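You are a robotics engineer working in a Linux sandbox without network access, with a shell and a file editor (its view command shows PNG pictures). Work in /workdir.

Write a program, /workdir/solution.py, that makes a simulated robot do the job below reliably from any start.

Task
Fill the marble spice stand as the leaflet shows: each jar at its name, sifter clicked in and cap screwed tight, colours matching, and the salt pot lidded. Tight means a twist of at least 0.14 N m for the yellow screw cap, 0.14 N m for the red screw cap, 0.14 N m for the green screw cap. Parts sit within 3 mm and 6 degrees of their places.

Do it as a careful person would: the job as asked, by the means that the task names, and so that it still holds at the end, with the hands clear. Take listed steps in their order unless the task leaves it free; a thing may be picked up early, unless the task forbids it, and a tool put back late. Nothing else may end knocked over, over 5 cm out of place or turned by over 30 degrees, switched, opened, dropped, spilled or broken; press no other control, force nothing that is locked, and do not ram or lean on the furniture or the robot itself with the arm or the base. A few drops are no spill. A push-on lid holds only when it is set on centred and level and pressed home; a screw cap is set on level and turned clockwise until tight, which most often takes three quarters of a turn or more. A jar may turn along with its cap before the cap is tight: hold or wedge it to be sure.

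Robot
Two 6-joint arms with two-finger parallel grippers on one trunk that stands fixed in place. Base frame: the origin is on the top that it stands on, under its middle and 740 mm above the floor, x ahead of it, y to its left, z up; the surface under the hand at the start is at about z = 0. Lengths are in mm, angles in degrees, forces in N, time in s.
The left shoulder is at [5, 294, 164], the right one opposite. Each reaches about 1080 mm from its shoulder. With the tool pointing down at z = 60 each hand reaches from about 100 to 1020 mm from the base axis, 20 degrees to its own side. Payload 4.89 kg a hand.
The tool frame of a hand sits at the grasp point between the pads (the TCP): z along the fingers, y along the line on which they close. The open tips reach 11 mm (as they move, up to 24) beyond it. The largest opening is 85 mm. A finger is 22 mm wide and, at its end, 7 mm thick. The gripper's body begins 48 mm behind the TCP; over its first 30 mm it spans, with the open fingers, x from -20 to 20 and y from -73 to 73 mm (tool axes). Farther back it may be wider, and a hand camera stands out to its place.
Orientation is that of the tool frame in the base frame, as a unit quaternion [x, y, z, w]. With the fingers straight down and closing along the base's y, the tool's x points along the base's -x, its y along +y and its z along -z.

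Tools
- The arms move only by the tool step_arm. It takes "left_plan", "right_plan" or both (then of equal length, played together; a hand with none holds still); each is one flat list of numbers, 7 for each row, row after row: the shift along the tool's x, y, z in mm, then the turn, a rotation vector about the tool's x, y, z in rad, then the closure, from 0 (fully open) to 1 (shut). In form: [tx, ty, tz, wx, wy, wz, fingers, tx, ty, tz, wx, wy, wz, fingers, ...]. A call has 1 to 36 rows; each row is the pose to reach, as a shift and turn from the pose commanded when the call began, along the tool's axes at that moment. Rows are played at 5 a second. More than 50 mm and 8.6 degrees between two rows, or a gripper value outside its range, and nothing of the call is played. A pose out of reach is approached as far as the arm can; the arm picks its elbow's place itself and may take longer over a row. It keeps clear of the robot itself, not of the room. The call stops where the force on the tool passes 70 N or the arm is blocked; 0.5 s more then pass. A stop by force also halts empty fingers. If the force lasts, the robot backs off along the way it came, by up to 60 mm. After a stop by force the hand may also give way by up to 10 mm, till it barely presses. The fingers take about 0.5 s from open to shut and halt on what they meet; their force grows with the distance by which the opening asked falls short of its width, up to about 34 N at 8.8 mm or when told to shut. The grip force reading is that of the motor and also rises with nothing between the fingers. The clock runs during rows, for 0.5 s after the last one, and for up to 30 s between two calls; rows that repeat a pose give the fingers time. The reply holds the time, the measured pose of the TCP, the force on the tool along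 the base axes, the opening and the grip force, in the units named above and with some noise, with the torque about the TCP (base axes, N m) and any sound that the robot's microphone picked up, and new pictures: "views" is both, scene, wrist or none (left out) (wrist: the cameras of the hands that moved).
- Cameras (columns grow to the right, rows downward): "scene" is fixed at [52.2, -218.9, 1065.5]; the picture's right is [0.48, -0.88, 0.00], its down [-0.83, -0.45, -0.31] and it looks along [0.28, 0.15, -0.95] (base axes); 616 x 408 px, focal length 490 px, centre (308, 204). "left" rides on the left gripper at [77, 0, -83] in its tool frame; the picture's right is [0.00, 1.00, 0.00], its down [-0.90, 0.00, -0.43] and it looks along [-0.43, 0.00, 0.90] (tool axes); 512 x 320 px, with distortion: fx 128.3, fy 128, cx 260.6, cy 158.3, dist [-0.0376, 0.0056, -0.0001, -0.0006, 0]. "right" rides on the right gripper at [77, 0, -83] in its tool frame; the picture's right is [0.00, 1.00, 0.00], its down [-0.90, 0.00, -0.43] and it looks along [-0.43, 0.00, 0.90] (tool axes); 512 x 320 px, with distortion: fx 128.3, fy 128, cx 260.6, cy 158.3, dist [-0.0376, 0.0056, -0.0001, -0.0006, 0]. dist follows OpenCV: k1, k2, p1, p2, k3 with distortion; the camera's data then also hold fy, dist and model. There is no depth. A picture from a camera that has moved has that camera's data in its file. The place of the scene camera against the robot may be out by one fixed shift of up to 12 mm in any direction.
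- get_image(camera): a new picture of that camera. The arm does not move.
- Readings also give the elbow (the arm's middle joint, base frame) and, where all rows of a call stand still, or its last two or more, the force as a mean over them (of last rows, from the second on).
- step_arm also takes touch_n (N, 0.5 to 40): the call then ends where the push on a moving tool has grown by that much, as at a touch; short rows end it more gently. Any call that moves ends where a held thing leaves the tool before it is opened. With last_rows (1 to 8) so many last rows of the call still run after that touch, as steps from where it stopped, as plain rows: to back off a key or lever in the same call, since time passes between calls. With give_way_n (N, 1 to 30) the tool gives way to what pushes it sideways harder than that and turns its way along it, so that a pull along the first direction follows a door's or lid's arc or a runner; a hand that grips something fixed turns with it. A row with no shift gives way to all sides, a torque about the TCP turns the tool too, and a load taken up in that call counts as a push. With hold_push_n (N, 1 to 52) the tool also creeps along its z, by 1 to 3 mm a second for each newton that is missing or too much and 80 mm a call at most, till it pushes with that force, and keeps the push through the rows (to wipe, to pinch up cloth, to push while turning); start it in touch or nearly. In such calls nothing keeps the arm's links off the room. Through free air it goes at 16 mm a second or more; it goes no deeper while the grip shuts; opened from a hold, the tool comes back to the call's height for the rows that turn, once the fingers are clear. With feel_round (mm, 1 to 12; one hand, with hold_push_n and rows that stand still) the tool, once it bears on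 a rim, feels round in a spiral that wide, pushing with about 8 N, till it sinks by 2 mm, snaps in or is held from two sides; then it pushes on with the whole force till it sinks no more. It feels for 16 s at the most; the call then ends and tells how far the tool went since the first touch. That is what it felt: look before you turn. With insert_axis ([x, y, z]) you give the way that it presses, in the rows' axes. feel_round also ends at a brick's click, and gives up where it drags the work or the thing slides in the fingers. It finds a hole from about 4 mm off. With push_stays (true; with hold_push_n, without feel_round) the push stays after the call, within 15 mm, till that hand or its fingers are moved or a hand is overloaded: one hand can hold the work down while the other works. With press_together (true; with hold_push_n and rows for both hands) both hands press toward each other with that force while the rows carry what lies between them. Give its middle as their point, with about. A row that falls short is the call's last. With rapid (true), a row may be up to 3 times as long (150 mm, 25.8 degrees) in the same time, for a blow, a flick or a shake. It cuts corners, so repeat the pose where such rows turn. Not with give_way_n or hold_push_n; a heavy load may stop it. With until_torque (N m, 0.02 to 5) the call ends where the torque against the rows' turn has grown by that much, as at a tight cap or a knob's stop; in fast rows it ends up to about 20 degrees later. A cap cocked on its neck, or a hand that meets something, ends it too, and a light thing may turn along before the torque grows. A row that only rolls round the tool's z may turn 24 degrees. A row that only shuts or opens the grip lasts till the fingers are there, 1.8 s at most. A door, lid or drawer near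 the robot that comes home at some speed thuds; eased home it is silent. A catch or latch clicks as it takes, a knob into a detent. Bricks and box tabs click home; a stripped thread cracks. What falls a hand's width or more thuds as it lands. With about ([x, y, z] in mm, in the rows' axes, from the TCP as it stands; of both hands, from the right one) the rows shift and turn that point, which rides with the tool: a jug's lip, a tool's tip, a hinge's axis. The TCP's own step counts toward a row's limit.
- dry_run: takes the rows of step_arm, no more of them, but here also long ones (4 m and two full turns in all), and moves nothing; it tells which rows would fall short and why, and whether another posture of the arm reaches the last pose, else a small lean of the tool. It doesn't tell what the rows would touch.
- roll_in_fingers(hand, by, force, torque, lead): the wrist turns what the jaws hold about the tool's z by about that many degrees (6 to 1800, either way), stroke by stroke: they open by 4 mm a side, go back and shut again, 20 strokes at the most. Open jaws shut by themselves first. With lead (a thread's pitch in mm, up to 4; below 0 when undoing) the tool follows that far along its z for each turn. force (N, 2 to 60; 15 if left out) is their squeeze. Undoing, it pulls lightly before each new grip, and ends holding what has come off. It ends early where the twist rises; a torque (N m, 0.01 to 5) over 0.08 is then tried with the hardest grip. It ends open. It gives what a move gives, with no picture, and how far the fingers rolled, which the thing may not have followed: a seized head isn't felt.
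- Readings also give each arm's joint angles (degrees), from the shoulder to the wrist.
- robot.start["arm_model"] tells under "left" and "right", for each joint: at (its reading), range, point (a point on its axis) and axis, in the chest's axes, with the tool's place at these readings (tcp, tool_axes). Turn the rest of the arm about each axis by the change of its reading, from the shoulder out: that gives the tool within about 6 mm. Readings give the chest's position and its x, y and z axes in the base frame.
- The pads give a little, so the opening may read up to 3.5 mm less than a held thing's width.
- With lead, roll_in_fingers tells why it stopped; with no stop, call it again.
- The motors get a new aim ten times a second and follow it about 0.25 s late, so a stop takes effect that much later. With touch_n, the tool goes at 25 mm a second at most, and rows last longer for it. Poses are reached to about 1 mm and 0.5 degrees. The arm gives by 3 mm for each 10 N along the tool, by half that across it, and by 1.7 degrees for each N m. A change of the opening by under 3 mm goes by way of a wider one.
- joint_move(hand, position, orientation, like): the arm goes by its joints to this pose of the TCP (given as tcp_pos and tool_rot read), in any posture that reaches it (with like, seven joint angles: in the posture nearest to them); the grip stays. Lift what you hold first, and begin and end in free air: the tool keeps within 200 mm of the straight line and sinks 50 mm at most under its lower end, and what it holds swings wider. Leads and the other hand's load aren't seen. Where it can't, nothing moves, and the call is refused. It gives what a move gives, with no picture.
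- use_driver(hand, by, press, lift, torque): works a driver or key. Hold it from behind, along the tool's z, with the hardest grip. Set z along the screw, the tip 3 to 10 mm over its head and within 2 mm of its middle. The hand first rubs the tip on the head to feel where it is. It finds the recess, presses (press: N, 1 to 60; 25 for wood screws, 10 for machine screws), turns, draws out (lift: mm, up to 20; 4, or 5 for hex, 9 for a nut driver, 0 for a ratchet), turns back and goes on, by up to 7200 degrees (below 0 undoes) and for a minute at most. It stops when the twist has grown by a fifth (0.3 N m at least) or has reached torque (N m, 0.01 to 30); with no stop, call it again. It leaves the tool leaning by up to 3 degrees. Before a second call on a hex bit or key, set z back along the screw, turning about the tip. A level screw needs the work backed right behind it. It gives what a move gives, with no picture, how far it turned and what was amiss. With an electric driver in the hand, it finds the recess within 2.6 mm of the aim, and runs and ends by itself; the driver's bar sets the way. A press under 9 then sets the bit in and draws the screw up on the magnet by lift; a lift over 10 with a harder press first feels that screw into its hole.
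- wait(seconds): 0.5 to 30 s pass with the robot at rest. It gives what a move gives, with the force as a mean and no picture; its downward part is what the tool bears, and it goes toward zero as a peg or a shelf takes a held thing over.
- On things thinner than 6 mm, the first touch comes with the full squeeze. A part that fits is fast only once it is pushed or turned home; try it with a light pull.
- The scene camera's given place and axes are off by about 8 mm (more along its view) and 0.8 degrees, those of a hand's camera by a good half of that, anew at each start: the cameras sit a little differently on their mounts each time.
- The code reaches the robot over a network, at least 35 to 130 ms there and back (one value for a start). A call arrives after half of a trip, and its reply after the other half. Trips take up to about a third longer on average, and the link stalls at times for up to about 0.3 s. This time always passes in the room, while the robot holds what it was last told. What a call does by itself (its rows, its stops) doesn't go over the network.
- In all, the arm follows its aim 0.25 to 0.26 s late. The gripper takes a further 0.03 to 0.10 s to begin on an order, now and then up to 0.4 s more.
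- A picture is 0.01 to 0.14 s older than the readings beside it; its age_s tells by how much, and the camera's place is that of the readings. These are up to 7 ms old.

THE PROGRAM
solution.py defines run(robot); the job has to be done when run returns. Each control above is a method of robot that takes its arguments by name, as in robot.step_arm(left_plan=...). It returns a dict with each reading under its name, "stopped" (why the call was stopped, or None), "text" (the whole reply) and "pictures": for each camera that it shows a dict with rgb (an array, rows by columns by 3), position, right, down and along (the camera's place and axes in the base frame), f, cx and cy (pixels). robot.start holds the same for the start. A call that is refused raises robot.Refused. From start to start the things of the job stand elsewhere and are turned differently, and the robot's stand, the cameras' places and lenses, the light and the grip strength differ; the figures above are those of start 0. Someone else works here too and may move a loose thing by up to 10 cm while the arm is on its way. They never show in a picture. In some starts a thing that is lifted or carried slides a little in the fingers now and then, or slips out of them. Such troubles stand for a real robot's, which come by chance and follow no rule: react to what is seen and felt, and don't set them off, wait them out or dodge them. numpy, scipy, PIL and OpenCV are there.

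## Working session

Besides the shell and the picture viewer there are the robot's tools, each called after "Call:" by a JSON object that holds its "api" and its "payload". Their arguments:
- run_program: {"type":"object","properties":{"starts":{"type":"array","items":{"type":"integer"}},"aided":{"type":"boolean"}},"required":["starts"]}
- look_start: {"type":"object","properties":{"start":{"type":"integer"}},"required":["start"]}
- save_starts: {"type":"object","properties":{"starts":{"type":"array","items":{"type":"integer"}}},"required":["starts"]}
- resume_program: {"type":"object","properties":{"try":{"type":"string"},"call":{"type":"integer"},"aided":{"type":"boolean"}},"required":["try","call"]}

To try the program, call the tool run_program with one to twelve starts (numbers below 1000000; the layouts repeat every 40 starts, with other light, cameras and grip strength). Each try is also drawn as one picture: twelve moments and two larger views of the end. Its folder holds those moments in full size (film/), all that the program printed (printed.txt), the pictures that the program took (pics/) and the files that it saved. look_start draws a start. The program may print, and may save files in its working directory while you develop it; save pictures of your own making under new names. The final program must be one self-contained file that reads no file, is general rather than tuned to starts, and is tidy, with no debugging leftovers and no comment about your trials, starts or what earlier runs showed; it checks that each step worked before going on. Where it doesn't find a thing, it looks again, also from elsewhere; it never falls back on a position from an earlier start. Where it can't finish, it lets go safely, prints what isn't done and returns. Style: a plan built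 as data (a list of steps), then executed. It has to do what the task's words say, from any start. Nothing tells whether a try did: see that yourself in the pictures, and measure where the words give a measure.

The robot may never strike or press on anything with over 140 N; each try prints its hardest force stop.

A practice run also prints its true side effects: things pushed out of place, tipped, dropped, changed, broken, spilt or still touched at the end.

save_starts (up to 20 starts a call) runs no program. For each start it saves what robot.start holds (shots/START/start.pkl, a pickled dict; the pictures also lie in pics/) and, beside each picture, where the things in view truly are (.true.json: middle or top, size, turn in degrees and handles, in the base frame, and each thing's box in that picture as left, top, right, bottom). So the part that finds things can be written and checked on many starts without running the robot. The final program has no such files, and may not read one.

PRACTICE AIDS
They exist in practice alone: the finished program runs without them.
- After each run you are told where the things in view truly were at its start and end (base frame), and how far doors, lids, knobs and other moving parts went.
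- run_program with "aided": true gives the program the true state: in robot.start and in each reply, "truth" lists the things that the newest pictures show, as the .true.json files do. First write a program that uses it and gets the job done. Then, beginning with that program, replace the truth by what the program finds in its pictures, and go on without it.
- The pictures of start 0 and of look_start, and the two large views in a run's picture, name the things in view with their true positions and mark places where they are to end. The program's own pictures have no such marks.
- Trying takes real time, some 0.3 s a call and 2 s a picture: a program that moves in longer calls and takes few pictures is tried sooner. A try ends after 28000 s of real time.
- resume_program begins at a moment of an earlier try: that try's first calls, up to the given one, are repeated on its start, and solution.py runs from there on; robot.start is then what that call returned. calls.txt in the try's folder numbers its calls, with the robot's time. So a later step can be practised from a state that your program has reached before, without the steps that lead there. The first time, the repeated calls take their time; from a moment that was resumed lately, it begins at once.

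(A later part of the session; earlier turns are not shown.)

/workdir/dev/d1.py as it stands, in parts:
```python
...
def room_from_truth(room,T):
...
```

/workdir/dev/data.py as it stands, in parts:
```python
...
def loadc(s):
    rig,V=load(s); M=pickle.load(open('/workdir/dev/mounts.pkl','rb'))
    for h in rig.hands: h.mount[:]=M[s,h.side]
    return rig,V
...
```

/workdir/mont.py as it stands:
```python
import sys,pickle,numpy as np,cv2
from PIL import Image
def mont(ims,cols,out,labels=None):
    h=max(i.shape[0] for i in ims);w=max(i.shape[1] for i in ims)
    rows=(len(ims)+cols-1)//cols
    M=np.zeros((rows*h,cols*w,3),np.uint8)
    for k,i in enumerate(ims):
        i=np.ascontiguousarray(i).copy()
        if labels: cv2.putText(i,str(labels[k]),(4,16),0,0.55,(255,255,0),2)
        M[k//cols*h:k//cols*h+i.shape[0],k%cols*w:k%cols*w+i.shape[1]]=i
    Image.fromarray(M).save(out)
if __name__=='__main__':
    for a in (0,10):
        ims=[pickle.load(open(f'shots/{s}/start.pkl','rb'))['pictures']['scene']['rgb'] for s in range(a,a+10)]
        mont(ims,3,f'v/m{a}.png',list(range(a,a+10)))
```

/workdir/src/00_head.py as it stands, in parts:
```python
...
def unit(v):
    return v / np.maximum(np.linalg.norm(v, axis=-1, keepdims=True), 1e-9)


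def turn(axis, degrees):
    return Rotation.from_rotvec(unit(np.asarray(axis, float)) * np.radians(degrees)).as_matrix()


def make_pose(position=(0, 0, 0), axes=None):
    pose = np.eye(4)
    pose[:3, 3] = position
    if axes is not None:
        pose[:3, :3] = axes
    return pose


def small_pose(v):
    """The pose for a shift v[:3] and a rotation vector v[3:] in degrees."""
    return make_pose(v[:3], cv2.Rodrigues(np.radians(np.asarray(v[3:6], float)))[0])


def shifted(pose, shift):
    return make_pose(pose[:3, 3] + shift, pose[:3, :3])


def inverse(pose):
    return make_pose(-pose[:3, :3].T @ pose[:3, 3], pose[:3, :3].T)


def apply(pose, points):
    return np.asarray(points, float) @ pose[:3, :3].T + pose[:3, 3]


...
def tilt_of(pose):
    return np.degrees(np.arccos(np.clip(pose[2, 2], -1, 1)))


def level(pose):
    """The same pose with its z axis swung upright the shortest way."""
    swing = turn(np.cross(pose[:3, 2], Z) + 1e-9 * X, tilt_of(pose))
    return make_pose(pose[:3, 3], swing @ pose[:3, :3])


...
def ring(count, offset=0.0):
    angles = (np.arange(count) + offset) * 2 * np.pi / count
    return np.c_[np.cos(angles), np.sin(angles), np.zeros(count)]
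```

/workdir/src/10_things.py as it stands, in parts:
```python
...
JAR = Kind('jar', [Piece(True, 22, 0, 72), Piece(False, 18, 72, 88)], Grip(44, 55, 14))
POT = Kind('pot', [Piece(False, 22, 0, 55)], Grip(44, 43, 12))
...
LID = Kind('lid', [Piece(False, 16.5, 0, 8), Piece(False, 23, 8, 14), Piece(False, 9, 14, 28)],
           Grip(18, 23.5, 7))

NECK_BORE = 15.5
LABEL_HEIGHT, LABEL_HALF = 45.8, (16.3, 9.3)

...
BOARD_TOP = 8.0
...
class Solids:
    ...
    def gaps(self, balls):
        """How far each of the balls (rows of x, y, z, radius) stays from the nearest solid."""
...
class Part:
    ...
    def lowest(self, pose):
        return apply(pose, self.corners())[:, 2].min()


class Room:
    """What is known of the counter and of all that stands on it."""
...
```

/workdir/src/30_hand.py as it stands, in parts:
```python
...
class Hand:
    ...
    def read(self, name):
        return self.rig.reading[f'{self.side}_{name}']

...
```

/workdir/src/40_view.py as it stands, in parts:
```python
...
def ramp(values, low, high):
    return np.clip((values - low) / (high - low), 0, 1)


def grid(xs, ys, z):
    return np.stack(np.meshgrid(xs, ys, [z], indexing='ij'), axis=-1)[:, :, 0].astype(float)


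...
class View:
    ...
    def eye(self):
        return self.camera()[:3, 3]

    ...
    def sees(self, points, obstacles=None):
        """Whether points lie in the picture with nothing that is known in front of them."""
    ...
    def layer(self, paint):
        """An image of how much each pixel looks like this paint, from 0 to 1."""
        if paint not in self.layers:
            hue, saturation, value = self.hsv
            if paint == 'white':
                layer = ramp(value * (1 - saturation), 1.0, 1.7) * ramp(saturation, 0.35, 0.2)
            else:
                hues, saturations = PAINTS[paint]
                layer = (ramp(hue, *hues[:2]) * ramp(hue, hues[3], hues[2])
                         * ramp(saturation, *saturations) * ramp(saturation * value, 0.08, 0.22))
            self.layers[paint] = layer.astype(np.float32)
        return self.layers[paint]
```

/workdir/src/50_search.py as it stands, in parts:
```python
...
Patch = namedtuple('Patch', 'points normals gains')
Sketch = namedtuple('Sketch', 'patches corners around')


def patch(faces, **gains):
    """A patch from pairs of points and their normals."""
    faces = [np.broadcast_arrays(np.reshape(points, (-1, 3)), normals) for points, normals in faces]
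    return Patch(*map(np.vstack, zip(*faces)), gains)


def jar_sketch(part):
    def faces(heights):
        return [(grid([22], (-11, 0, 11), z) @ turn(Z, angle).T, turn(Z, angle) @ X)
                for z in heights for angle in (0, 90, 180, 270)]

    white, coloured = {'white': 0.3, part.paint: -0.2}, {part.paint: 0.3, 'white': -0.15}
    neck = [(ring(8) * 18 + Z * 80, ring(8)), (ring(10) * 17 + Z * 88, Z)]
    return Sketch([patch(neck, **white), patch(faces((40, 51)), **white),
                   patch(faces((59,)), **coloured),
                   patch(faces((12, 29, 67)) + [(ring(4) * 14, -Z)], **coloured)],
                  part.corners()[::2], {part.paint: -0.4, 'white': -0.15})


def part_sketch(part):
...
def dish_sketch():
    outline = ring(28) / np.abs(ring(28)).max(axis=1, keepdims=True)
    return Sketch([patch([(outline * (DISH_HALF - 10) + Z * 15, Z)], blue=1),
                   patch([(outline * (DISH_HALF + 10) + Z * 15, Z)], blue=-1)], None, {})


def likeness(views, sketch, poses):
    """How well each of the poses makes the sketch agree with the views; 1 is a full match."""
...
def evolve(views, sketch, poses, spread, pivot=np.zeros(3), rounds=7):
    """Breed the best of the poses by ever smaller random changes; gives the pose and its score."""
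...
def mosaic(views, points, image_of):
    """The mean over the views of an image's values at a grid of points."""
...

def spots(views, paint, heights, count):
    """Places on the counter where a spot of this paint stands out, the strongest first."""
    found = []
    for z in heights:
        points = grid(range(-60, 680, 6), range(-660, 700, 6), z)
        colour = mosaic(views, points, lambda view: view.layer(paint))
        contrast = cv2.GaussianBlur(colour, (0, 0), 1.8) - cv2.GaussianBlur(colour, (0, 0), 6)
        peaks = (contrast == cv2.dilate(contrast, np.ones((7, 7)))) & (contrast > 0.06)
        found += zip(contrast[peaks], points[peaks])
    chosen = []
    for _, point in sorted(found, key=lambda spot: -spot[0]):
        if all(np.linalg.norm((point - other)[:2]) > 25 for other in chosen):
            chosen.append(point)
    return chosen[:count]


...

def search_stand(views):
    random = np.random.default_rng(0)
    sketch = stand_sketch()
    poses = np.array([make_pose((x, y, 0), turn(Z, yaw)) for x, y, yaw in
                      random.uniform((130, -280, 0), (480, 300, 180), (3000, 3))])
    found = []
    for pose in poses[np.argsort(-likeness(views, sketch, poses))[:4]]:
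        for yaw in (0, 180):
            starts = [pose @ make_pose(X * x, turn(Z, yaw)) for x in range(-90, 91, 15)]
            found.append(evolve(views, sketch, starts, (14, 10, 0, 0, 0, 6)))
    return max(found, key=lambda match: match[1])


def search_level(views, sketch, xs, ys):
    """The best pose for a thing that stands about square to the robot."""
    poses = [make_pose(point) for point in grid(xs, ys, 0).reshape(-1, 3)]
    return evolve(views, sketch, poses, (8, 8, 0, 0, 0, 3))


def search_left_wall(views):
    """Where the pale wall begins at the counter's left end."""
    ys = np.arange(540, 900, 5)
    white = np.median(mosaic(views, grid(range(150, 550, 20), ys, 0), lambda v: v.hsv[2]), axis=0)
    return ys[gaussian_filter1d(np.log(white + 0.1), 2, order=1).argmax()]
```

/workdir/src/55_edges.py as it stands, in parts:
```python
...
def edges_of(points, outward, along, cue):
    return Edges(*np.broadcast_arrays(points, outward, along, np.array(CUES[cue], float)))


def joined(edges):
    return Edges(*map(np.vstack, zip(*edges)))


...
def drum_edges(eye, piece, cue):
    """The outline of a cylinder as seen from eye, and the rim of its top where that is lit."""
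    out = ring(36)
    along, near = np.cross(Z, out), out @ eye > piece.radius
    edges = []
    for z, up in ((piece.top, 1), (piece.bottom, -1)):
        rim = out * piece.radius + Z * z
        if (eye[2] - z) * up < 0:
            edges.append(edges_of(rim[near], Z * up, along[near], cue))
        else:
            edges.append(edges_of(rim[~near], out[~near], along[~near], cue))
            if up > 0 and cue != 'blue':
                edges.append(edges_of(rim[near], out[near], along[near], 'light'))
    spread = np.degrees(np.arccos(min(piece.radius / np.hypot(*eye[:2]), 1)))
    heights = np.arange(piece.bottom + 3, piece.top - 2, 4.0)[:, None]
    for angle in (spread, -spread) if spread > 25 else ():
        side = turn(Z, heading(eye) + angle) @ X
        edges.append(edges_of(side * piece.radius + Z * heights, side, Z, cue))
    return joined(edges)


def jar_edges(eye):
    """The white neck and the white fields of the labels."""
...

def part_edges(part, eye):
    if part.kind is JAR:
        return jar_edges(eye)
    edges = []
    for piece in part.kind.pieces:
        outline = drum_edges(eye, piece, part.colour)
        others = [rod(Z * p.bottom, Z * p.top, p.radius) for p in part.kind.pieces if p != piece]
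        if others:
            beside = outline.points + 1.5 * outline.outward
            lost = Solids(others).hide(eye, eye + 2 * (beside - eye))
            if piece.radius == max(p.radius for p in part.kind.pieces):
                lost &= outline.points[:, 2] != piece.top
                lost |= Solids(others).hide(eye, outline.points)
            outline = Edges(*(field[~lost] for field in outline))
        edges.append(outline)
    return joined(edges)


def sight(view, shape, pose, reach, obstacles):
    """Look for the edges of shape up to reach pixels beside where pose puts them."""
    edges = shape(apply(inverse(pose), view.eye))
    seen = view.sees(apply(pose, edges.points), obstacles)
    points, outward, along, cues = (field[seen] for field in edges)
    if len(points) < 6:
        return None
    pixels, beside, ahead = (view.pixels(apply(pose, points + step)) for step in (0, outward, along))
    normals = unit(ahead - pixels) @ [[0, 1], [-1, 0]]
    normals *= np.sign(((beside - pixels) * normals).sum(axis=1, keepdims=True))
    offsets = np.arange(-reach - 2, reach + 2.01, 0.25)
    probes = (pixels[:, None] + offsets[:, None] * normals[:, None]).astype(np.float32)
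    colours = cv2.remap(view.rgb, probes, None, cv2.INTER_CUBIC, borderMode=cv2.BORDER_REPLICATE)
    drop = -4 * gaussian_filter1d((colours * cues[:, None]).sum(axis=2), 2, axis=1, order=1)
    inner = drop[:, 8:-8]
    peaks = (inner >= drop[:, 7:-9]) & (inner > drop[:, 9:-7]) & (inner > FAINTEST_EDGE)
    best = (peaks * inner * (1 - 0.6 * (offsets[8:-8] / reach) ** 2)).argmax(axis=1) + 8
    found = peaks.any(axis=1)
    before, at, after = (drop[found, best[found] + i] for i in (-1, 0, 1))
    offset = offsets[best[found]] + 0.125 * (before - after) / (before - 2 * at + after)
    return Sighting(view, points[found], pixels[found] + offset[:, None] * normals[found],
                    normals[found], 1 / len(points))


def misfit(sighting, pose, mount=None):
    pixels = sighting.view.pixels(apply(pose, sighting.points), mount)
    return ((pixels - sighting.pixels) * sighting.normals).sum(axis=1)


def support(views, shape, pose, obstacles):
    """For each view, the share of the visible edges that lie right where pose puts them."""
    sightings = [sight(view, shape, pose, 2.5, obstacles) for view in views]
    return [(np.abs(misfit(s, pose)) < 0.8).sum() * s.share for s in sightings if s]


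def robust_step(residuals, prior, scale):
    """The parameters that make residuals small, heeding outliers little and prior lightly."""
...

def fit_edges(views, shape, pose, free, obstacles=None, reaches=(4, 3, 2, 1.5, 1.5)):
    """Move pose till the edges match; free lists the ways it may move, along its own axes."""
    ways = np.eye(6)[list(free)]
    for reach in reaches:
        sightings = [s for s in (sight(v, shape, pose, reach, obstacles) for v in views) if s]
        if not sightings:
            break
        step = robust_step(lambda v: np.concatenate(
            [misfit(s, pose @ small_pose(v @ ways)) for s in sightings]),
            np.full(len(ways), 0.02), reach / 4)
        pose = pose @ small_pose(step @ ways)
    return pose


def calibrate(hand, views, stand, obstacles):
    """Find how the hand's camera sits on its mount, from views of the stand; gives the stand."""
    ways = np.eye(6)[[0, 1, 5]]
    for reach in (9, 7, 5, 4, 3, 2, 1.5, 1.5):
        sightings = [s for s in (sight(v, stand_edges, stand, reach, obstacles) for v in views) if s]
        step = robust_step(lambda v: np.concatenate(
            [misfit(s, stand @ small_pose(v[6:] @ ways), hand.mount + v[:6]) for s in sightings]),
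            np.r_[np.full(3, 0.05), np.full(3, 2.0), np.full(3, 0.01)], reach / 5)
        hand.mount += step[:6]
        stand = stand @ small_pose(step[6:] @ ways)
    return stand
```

View /workdir/v/a.png

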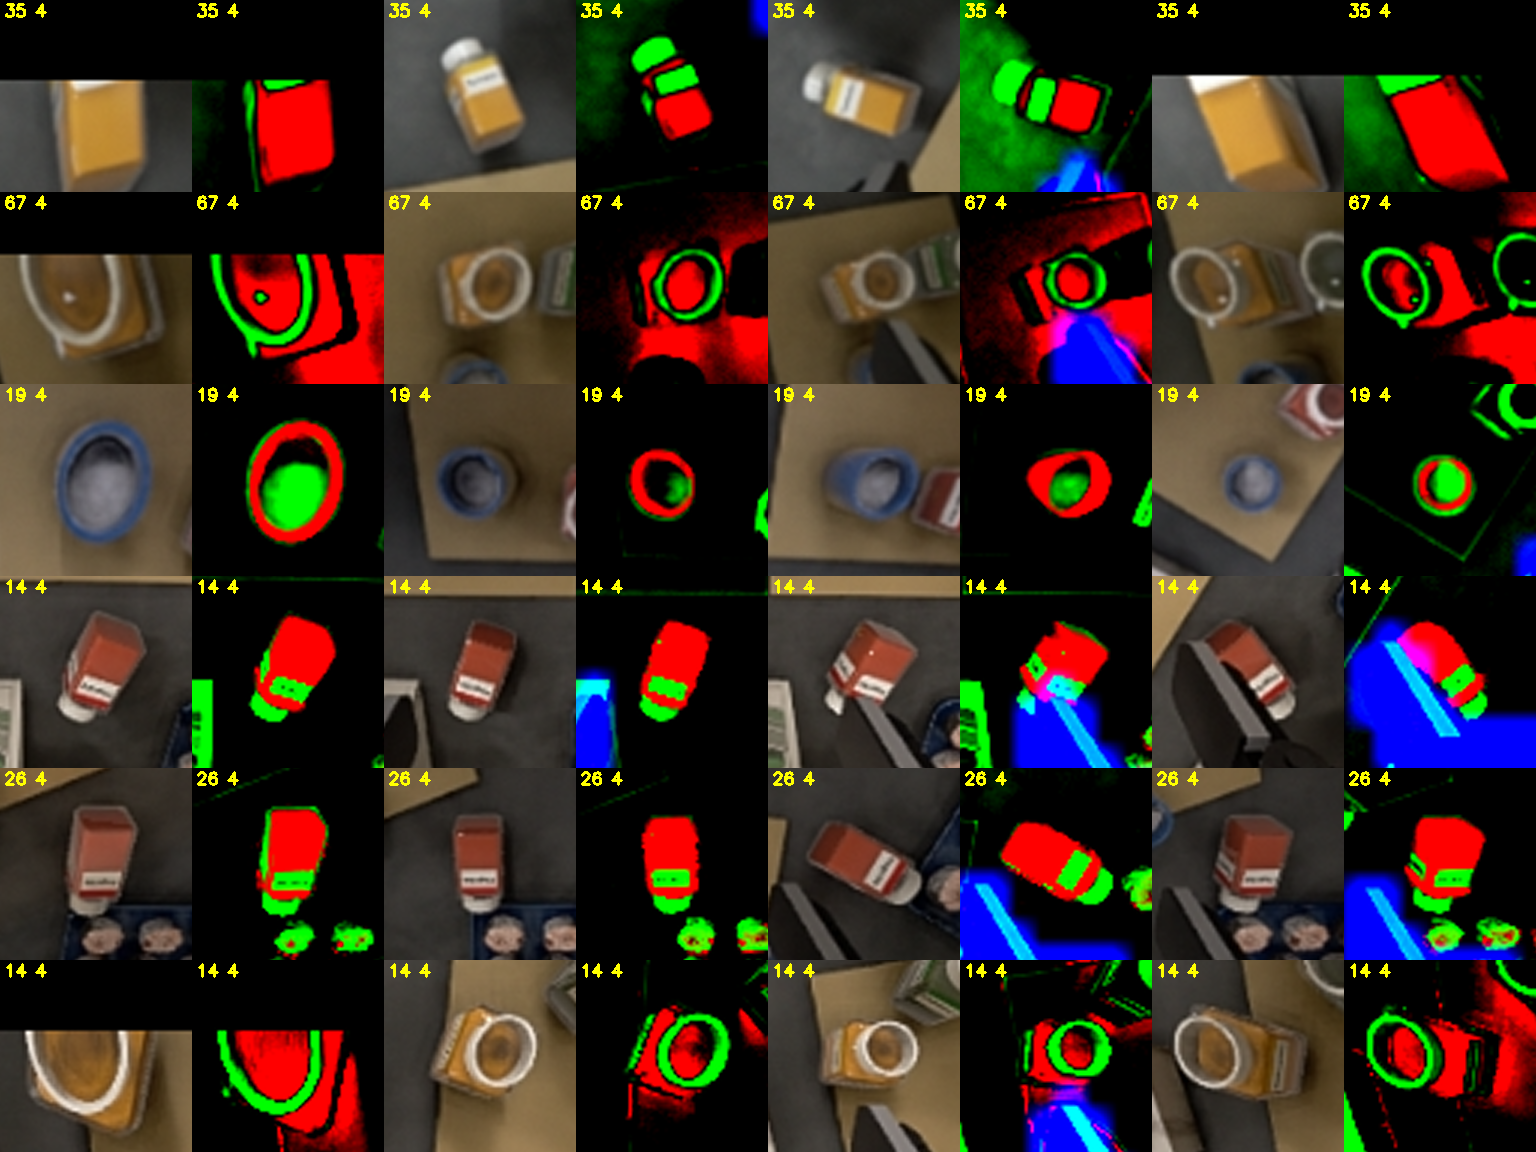

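```bash
cd /workdir && python3 - <<'E'
p='src/40_view.py'; s=open(p).read()
s=s.replace('''            else:
                hues, saturations''','''            elif paint == 'pale':
                pale = cv2.GaussianBlur(value * (1 - saturation), (0, 0), 0.6)
                ground = cv2.blur(cv2.morphologyEx(pale, cv2.MORPH_OPEN, np.ones((23, 23))), (9, 9))
                layer = ramp(pale / (ground + 0.25), 1.05, 1.6) * ramp(saturation, 0.4, 0.22)
            else:
                hues, saturations''')
s=s.replace('''        """An image of how much each pixel looks like this paint, from 0 to 1."""''','''        """An image of how much each pixel looks like this paint, from 0 to 1.

        White is lighter than the counter as a whole, pale is lighter than what lies around it.
        """''')
open(p,'w').write(s)

p='src/50_search.py'; s=open(p).read()
s=s.replace("""{'white': 0.3, part.paint: -0.2}, {part.paint: 0.3, 'white': -0.15}""","""{'pale': 0.3, part.paint: -0.2}, {part.paint: 0.3, 'pale': -0.15}""")
s=s.replace("""patch(faces((12, 29, 67)) + [(ring(4) * 14, -Z)], **coloured)],""","""patch(faces((12, 29, 67)) + ends, **coloured)],""")
s=s.replace("""    return Sketch([patch(neck, **white)""","""    ends = [(ring(4) * 14, -Z), (ring(4, 0.5) * 26 + Z * 62, Z)]
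    return Sketch([patch(neck, **white)""")
s=s.replace("{part.paint: -0.4, 'white': -0.15})","{part.paint: -0.3, 'pale': -0.15})")
a=s.index('def spots('); b=s.index('def search_stand')
s=s[:a]+'''def clues(part):
    """What gives the part away when it stands or leans, and when it lies."""
    standing, lying = ((0, 360), (20, 45)), ((90, 15), (68, 30))
    if part.kind is JAR:
        return [Clue('pale', (88, 96), 17, 88, standing), Clue(part.paint, (35,), 0, 20, lying)]
    if part.kind is POT:
        return [Clue('blue', (55, 63), 20, 55, standing), Clue('blue', (30,), 0, 27, lying)]
    height = part.kind.grip.height
    return [Clue(part.paint, (height + 6,), 0, height, standing + ((90, 30), (135, 45), (180, 360)))]


def spots(views, clue, obstacles, near, count=6):
    """Places outside the obstacles where a spot or ring of the clue's paint stands out."""
    step = 4
    radii = np.hypot(*np.mgrid[-10:11, -10:11]) * step
    inner = np.exp(-((radii - clue.radius) / (4 if clue.radius else 14)) ** 2)
    outer = np.exp(-((radii - clue.radius) / (12 if clue.radius else 34)) ** 2)
    found = []
    for z in clue.heights:
        points = grid(range(-60, 680, step), range(-660, 700, step), z)
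        contrast = cv2.filter2D(mosaic(views, points, lambda view: view.layer(clue.paint)), -1,
                                inner / inner.sum() - outer / outer.sum())
        peaks = (contrast == cv2.dilate(contrast, np.ones((9, 9)))) & (contrast > 0.05)
        found += zip(contrast[peaks], points[peaks])
    chosen = []
    for _, point in sorted(found, key=lambda spot: -spot[0]):
        if (len(chosen) < count and obstacles.gaps(np.r_[point, 6][None])[0] > 0
                and (near is None or np.linalg.norm((point - near)[:2]) < 150)
                and all(np.linalg.norm((point - other)[:2]) > 25 for other in chosen)):
            chosen.append(point)
    return chosen


def resting_poses(part, clue, spot):
    """Poses in which the part might rest so that its clue shows at spot."""
    poses = []
    for tilt, step in clue.tilts:
        for yaw in range(0, 90, 15) if part.kind is JAR and tilt == 0 else range(0, 360, step):
            axes = turn(Z, yaw) @ turn(Y, tilt)
            pose = make_pose(spot - axes[:, 2] * clue.anchor, axes)
            pose = shifted(pose, Z * (BOARD_TOP / 2 - part.lowest(pose)))
            poses += [shifted(pose, shift) for shift in [0 * X, *ring(5) * (4 if clue.radius else 8)]]
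    return poses


def best_views(views, point, obstacles, count):
    """The nearest of the views that show the surroundings of point."""
    around = point + np.vstack([ring(6) * 25, [Z * 25]])
    views = [view for view in views if view.sees(around, obstacles).mean() > 0.7]
    return sorted(views, key=lambda view: np.linalg.norm(view.eye - point))[:count]


'''+s[b:]
s=s.replace('''Sketch = namedtuple('Sketch', 'patches corners around')
''','''Sketch = namedtuple('Sketch', 'patches corners around')
# A clue is a spot or ring of paint at one of some heights; anchor is its place on the part's axis
# and tilts holds pairs of a tilt that goes with it and the step by which to try headings.
Clue = namedtuple('Clue', 'paint heights radius anchor tilts')
''')
open(p,'w').write(s)

p='src/55_edges.py'; s=open(p).read()
a=s.index('def fit_edges('); b=s.index('def calibrate')
s=s[:a]+'''def fit_edges(views, shape, pose, free, obstacles=None, reaches=(4, 3, 2, 2, 1.5, 1.5)):
    """Move pose till the edges match; free lists the ways it may move, along its own axes."""
    ways = np.eye(6)[list(free)]
    for reach in reaches:
        sightings = [s for s in (sight(v, shape, pose, reach, obstacles) for v in views) if s]
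        if not sightings:
            break
        pivot = make_pose(Z * np.vstack([s.points for s in sightings])[:, 2].mean())

        def moved(values):
            return pose @ pivot @ small_pose(values @ ways) @ inverse(pivot)

        pose = moved(robust_step(lambda v: np.concatenate([misfit(s, moved(v)) for s in sightings]),
                                 ways @ [1, 1, 1, 3, 3, 3] * reach ** 3 / 200, reach / 4))
    return pose


'''+s[b:]
s=s.replace('''    if len(points) < 6:
        return None''','''    if len(points) < 8:
        return None''')
s=s.replace('''    found = peaks.any(axis=1)
''','''    found = peaks.any(axis=1)
    if not found.any():
        return None
''')
s=s.replace('''            if up > 0 and cue != 'blue':''','''            if up > 0:''')
s=s.replace('''def part_edges(part, eye):
    if part.kind is JAR:
        return jar_edges(eye)
''','''def pot_edges(eye):
    """The rim of the pot; its glossy wall counts only where it is seen from the side."""
    wall, out = POT.pieces[0], ring(30)
    if unit(eye - Z * wall.top)[2] < 0.6:
        return drum_edges(eye, wall, 'blue')
    along, far = np.cross(Z, out), out @ eye < wall.radius
    rim, bore = out * wall.radius + Z * wall.top, out * POT_BORE + Z * wall.top
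    return joined([edges_of(rim, out, along, 'white'), edges_of(rim[far], out[far], along[far], 'blue'),
                   edges_of(bore[far], -out[far], along[far], 'white'),
                   edges_of(bore[~far], -out[~far], along[~far], 'blue')])


def part_edges(part, eye):
    if part.kind in (JAR, POT):
        return jar_edges(eye) if part.kind is JAR else pot_edges(eye)
''')
open(p,'w').write(s)
p='src/10_things.py'; s=open(p).read()
s=s.replace("NECK_BORE = 15.5\n","NECK_BORE, POT_BORE = 15.5, 18.5\n")
open(p,'w').write(s)
E
cat > src/60_find.py <<'E'
# --------------------------------------------------------------------------------- finding things

Match = namedtuple('Match', 'score part pose flat')


def measure(views, room, part, guess):
    """The part's exact pose near guess: flat on counter or board if that fits, else as it is."""
    obstacles, shape = room.obstacles([part]), partial(part_edges, part)
    top = Z * part.kind.pieces[-1 if part.kind is not LID else 1].top

    def match(pose, flat):
        return Match(np.mean(support(views, shape, pose, obstacles) or [0]), part, pose, flat)

    loose = match(fit_edges(views, shape, guess, range(6), obstacles), False)
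    if tilt_of(loose.pose) > 45:
        return loose
    flats = []
    for z in (0, BOARD_TOP):
        pose = make_pose(apply(loose.pose, top) * [1, 1, 0] + Z * z, level(loose.pose)[:3, :3])
        flats.append(match(fit_edges(views, shape, pose, (0, 1, 5), obstacles, (3, 2, 1.5)), True))
    flat = max(flats, key=lambda m: m.score)
    again = match(fit_edges(views, shape, flat.pose, range(6), obstacles, (2, 2, 1.5, 1.5)), False)
    loose = max(loose, again, key=lambda m: m.score)
    return flat if flat.score > loose.score - 0.08 or tilt_of(loose.pose) < 4 else loose


def candidates(views, room, part, near=None):
    """Matches for the part wherever one of its clues shows."""
    obstacles, sketch, matches = room.obstacles([part]), part_sketch(part), []
    for clue in clues(part):
        for spot in spots(views, clue, obstacles, near):
            shown = best_views(views, spot, obstacles, 5)
            if len(shown) >= 2:
                pose, score = evolve(shown, sketch, resting_poses(part, clue, spot),
                                     (4, 4, 4, 8, 8, 8), Z * clue.anchor)
                if score > 0.35:
                    match = measure(shown, room, part, pose)
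                    score = likeness(shown, sketch, match.pose[None])[0]
                    matches.append(match._replace(score=match.score * score))
    return matches


E
cat > /tmp/a.py <<'E'
exec(open('dev/data.py').read())
SS=[int(a) for a in sys.argv[1:]]
for s in SS:
    rig,V=loadc(s); W=[v for v in V if v.tag=='survey']; T=Room(); room_from_truth(T,{**V[-1].truth,**W[-1].truth}); t0=time.time()
    room=rig.room; room.stand=T.stand; room.leaflet=T.leaflet; room.left_wall=search_left_wall(W); room.dish=search_level(W,dish_sketch(),range(500,700,12),range(300,760,12))[0]
    o=[]
    for n,p in room.parts.items():
        C=[(m.score,m.pose) for m in candidates(W,room,p)]
        t=T.parts[n]; e=[np.linalg.norm(apply(P,Z*p.height/2)-t.middle) for sc,P in C]
        good=[c for c,d in zip(C,e) if d<20]; bad=[c[0] for c,d in zip(C,e) if d>=20]
        if good:
            sc,P=max(good,key=lambda c:c[0]); o.append(f'{n[:3]}{p.kind.name[0]} {sc:.2f}/{max(bad+[0]):.2f} d{np.linalg.norm(apply(P,Z*p.height/2)-t.middle):.0f} t{tilt_of(P):.0f}/{tilt_of(t.pose):.0f}')
        else: o.append(f'{n} MISSING {max(bad+[0]):.2f}')
    print(s,' | '.join(o),round(time.time()-t0),flush=True)
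E
cat > dev/two.sh <<'E'
export OMP_NUM_THREADS=1 OPENBLAS_NUM_THREADS=1; python3 $1 19 2 38 6 14 21 26 > /tmp/o1 2>&1 & python3 $1 35 37 39 43 50 55 67 >/tmp/o2 2>&1; wait; cat /tmp/o1 /tmp/o2
E
bash dev/two.sh /tmp/a.py
```

```text
19 turj 0.64/0.42 d1 t0/0 | papj 0.82/0.37 d0 t0/0 | parj 0.68/0.44 d0 t0/0 | yels 0.82/0.18 d0 t0/0 | reds 0.82/0.30 d2 t0/0 | gres 0.89/0.19 d1 t0/0 | yelc 0.73/0.25 d0 t0/0 | redc 0.83/0.29 d1 t0/0 | grec 0.76/0.17 d1 t0/0 | salp 0.50/0.08 d1 t0/0 | sall 0.93/0.11 d7 t176/0 26
2 turj 0.80/0.41 d0 t0/0 | papj 0.81/0.44 d1 t11/12 | parj 0.69/0.42 d1 t0/0 | yels 0.67/0.21 d0 t0/0 | reds 0.75/0.25 d1 t0/0 | gres 0.84/0.17 d8 t177/0 | yelc 0.79/0.14 d3 t158/13 | redc 0.86/0.38 d0 t0/0 | grec 0.86/0.24 d1 t0/0 | salp 0.57/0.00 d1 t0/0 | sall 0.96/0.04 d1 t0/0 29
38 turj 0.68/0.43 d1 t0/0 | papj 0.86/0.45 d1 t74/74 | parj 0.76/0.38 d1 t0/0 | yels 0.77/0.16 d1 t0/0 | reds 0.77/0.20 d1 t0/0 | gres 0.84/0.17 d1 t0/0 | yelc 0.68/0.20 d1 t0/0 | redc 0.78/0.27 d1 t0/0 | grec 0.78/0.21 d1 t0/0 | salp 0.80/0.05 d1 t0/0 | sall 0.79/0.14 d7 t175/0 20
6 turj 0.90/0.42 d2 t90/90 | papj 0.80/0.45 d0 t0/0 | parj 0.78/0.43 d1 t0/0 | yels 0.64/0.16 d0 t0/0 | reds 0.82/0.21 d1 t28/29 | gres 0.81/0.25 d0 t35/35 | yelc 0.79/0.19 d0 t0/0 | redc 0.89/0.15 d0 t0/0 | grec 0.81/0.18 d0 t0/0 | salp 0.70/0.00 d1 t17/18 | sall 0.97/0.06 d0 t0/0 21
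14 turj 0.67/0.39 d1 t0/0 | papj 1.02/0.45 d1 t90/90 | parj 0.75/0.38 d1 t0/0 | yels 0.41/0.11 d10 t130/0 | reds 0.67/0.19 d0 t0/0 | gres 0.85/0.18 d0 t0/0 | yelc 0.61/0.20 d0 t0/0 | redc 0.77/0.30 d0 t0/0 | grec 0.85/0.17 d0 t0/0 | salp 0.75/0.00 d1 t0/0 | sall 0.79/0.08 d1 t0/0 20
21 turj 0.71/0.42 d1 t0/0 | papj 0.76/0.38 d0 t0/0 | parj 0.83/0.43 d1 t90/90 | yels 0.27/0.17 d9 t135/0 | reds 0.63/0.21 d1 t0/0 | gres 0.42/0.22 d4 t171/24 | yelc 0.46/0.17 d2 t0/0 | redc 0.56/0.08 d2 t155/0 | grec 0.70/0.33 d1 t0/0 | salp 0.70/0.00 d2 t14/17 | sall 0.90/0.06 d1 t0/0 21
26 turj 0.69/0.30 d1 t0/0 | papj 1.02/0.37 d1 t90/90 | parj 0.54/0.37 d12 t0/0 | yels 0.72/0.16 d0 t0/0 | reds 0.73/0.21 d1 t0/0 | gres 0.88/0.17 d8 t178/0 | yelc 0.60/0.20 d5 t145/17 | redc 0.82/0.38 d0 t0/0 | grec 0.82/0.21 d1 t0/0 | salp 0.50/0.02 d1 t0/0 | sall 0.85/0.08 d1 t0/0 21
35 turj 0.71/0.42 d2 t90/90 | papj 0.78/0.34 d1 t0/0 | parj 0.59/0.42 d2 t0/0 | yels 0.69/0.17 d1 t0/0 | reds 0.82/0.17 d0 t0/0 | gres 0.85/0.16 d1 t0/0 | yelc 0.49/0.26 d5 t145/0 | redc 0.78/0.20 d1 t0/0 | grec 0.76/0.16 d1 t0/0 | salp 0.37/0.00 d1 t0/0 | sall 0.88/0.08 d0 t0/0 23
37 turj 0.56/0.40 d1 t0/0 | papj 1.01/0.41 d1 t89/90 | parj 0.69/0.30 d1 t0/0 | yels 0.50/0.23 d0 t0/0 | reds 0.76/0.22 d1 t0/0 | gres 0.79/0.17 d1 t0/0 | yelc 0.70/0.18 d3 t0/14 | redc 0.80/0.31 d0 t0/0 | grec 0.87/0.12 d1 t0/0 | salp 0.51/0.00 d1 t0/0 | sall 0.89/0.12 d1 t0/0 24
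39 turj 0.71/0.40 d0 t0/0 | papj 0.79/0.41 d0 t0/0 | parj 0.59/0.41 d1 t92/90 | yels 0.78/0.14 d0 t0/0 | reds 0.79/0.32 d1 t0/0 | gres 0.86/0.22 d1 t0/0 | yelc 0.63/0.18 d1 t0/0 | redc 0.79/0.33 d1 t0/0 | grec 0.77/0.27 d0 t0/0 | salp 0.55/0.00 d1 t0/0 | sall 0.86/0.12 d0 t0/0 22
43 turj 0.73/0.42 d0 t0/0 | papj 0.70/0.45 d1 t0/0 | parj 0.76/0.40 d0 t0/0 | yels 0.71/0.17 d0 t0/0 | reds 0.77/0.13 d1 t0/0 | gres 0.81/0.18 d0 t0/0 | yelc 0.73/0.19 d0 t0/0 | redc 0.79/0.19 d0 t0/0 | grec 0.79/0.19 d1 t0/0 | salp 0.78/0.00 d1 t0/0 | sall 0.85/0.07 d0 t0/0 24
50 turj 0.72/0.45 d0 t0/0 | papj 0.84/0.46 d1 t0/0 | parj 0.77/0.43 d0 t0/0 | yels 0.79/0.33 d1 t0/0 | reds 0.57/0.60 d5 t0/21 | gres 0.83/0.23 d1 t0/0 | yelc 0.84/0.20 d1 t0/0 | redc 0.84/0.43 d1 t0/0 | grec 0.73/0.21 d1 t178/0 | salp 0.53/0.00 d1 t0/0 | sall 0.83/0.08 d1 t0/0 24
55 turj 0.67/0.36 d0 t0/0 | papj 0.68/0.37 d1 t0/0 | parj 0.54/0.37 d1 t0/0 | yels 0.72/0.20 d0 t0/0 | reds 0.64/0.19 d1 t22/25 | gres 0.86/0.19 d0 t0/0 | yelc 0.61/0.25 d1 t155/15 | redc 0.84/0.16 d0 t0/0 | grec 0.81/0.18 d0 t0/0 | salp 0.62/0.10 d1 t0/0 | sall 0.95/0.22 d0 t0/0 21
67 turj 0.45/0.41 d1 t0/0 | papj 0.76/0.30 d0 t0/0 | parj 0.48/0.41 d1 t0/0 | yels 0.77/0.23 d0 t0/0 | reds 0.79/0.29 d1 t0/0 | gres 0.89/0.20 d7 t178/0 | yelc 0.77/0.16 d0 t0/0 | redc 0.63/0.16 d2 t141/0 | grec 0.78/0.21 d0 t0/0 | salp 0.35/0.00 d1 t0/0 | sall 0.32/0.05 d8 t92/0 22
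```

```bash
cd /workdir && ls -la . src dev && wc -l src/*.py
```

```text
.:
total 80
drwxr-xr-x  9 agent agent  4096 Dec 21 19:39 .
drwxr-xr-x 22 root  root   4096 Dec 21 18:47 ..
drwxr-xr-x  2 agent agent  4096 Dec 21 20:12 dev
-rw-r--r--  1 agent agent   701 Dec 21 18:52 mont.py
drwxr-xr-x  2 agent agent  4096 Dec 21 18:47 pics
drwxr-xr-x 25 agent agent  4096 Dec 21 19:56 runs
drwxr-xr-x 42 agent agent  4096 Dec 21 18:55 shots
-rw-r--r--  1 agent agent 29911 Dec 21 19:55 solution.py
drwxr-xr-x  2 agent agent  4096 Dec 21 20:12 src
drwxr-xr-x  3 agent agent  4096 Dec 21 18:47 start0
-rw-r--r--  1 agent agent   243 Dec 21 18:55 truth.py
drwxr-xr-x  2 agent agent  4096 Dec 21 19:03 v

dev:
total 88
drwxr-xr-x 2 agent agent 4096 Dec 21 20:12 .
drwxr-xr-x 9 agent agent 4096 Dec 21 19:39 ..
-rw-r--r-- 1 agent agent 2985 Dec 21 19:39 cal.py
-rw-r--r-- 1 agent agent 2988 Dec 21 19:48 d1.py
-rw-r--r-- 1 agent agent  997 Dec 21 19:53 d2.py
-rw-r--r-- 1 agent agent 1316 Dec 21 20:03 data.py
-rw-r--r-- 1 agent agent 5739 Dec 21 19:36 dry.py
-rw-r--r-- 1 agent agent 1295 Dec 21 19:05 e1.py
-rw-r--r-- 1 agent agent  738 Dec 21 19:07 e2.py
-rw-r--r-- 1 agent agent 2083 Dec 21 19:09 e3.py
-rw-r--r-- 1 agent agent 2035 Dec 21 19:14 e4.py
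-rw-r--r-- 1 agent agent 2357 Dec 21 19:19 e5.py
-rw-r--r-- 1 agent agent 1617 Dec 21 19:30 e6.py
-rw-r--r-- 1 agent agent 2083 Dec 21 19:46 fake.py
-rw-r--r-- 1 agent agent  737 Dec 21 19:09 kin0.py
-rw-r--r-- 1 agent agent  210 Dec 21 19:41 load.py
-rw-r--r-- 1 agent agent 2485 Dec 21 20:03 mounts.pkl
-rw-r--r-- 1 agent agent  983 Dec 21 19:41 t1.py
-rw-r--r-- 1 agent agent  169 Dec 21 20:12 two.sh
-rw-r--r-- 1 agent agent  713 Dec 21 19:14 vis0.py
-rw-r--r-- 1 agent agent 3566 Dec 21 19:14 xbase.py

src:
total 76
drwxr-xr-x 2 agent agent  4096 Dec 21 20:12 .
drwxr-xr-x 9 agent agent  4096 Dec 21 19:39 ..
-rw-r--r-- 1 agent agent  2457 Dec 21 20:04 00_head.py
-rw-r--r-- 1 agent agent  6982 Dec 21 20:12 10_things.py
-rw-r--r-- 1 agent agent  5800 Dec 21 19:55 20_arm.py
-rw-r--r-- 1 agent agent  8690 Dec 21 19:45 30_hand.py
-rw-r--r-- 1 agent agent  6818 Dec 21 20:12 40_view.py
-rw-r--r-- 1 agent agent 10098 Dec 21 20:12 50_search.py
-rw-r--r-- 1 agent agent  8711 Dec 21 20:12 55_edges.py
-rw-r--r-- 1 agent agent  2009 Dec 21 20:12 60_find.py
   86 src/00_head.py
  160 src/10_things.py
  118 src/20_arm.py
  200 src/30_hand.py
  132 src/40_view.py
  203 src/50_search.py
  182 src/55_edges.py
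   42 src/60_find.py
 1123 total
```

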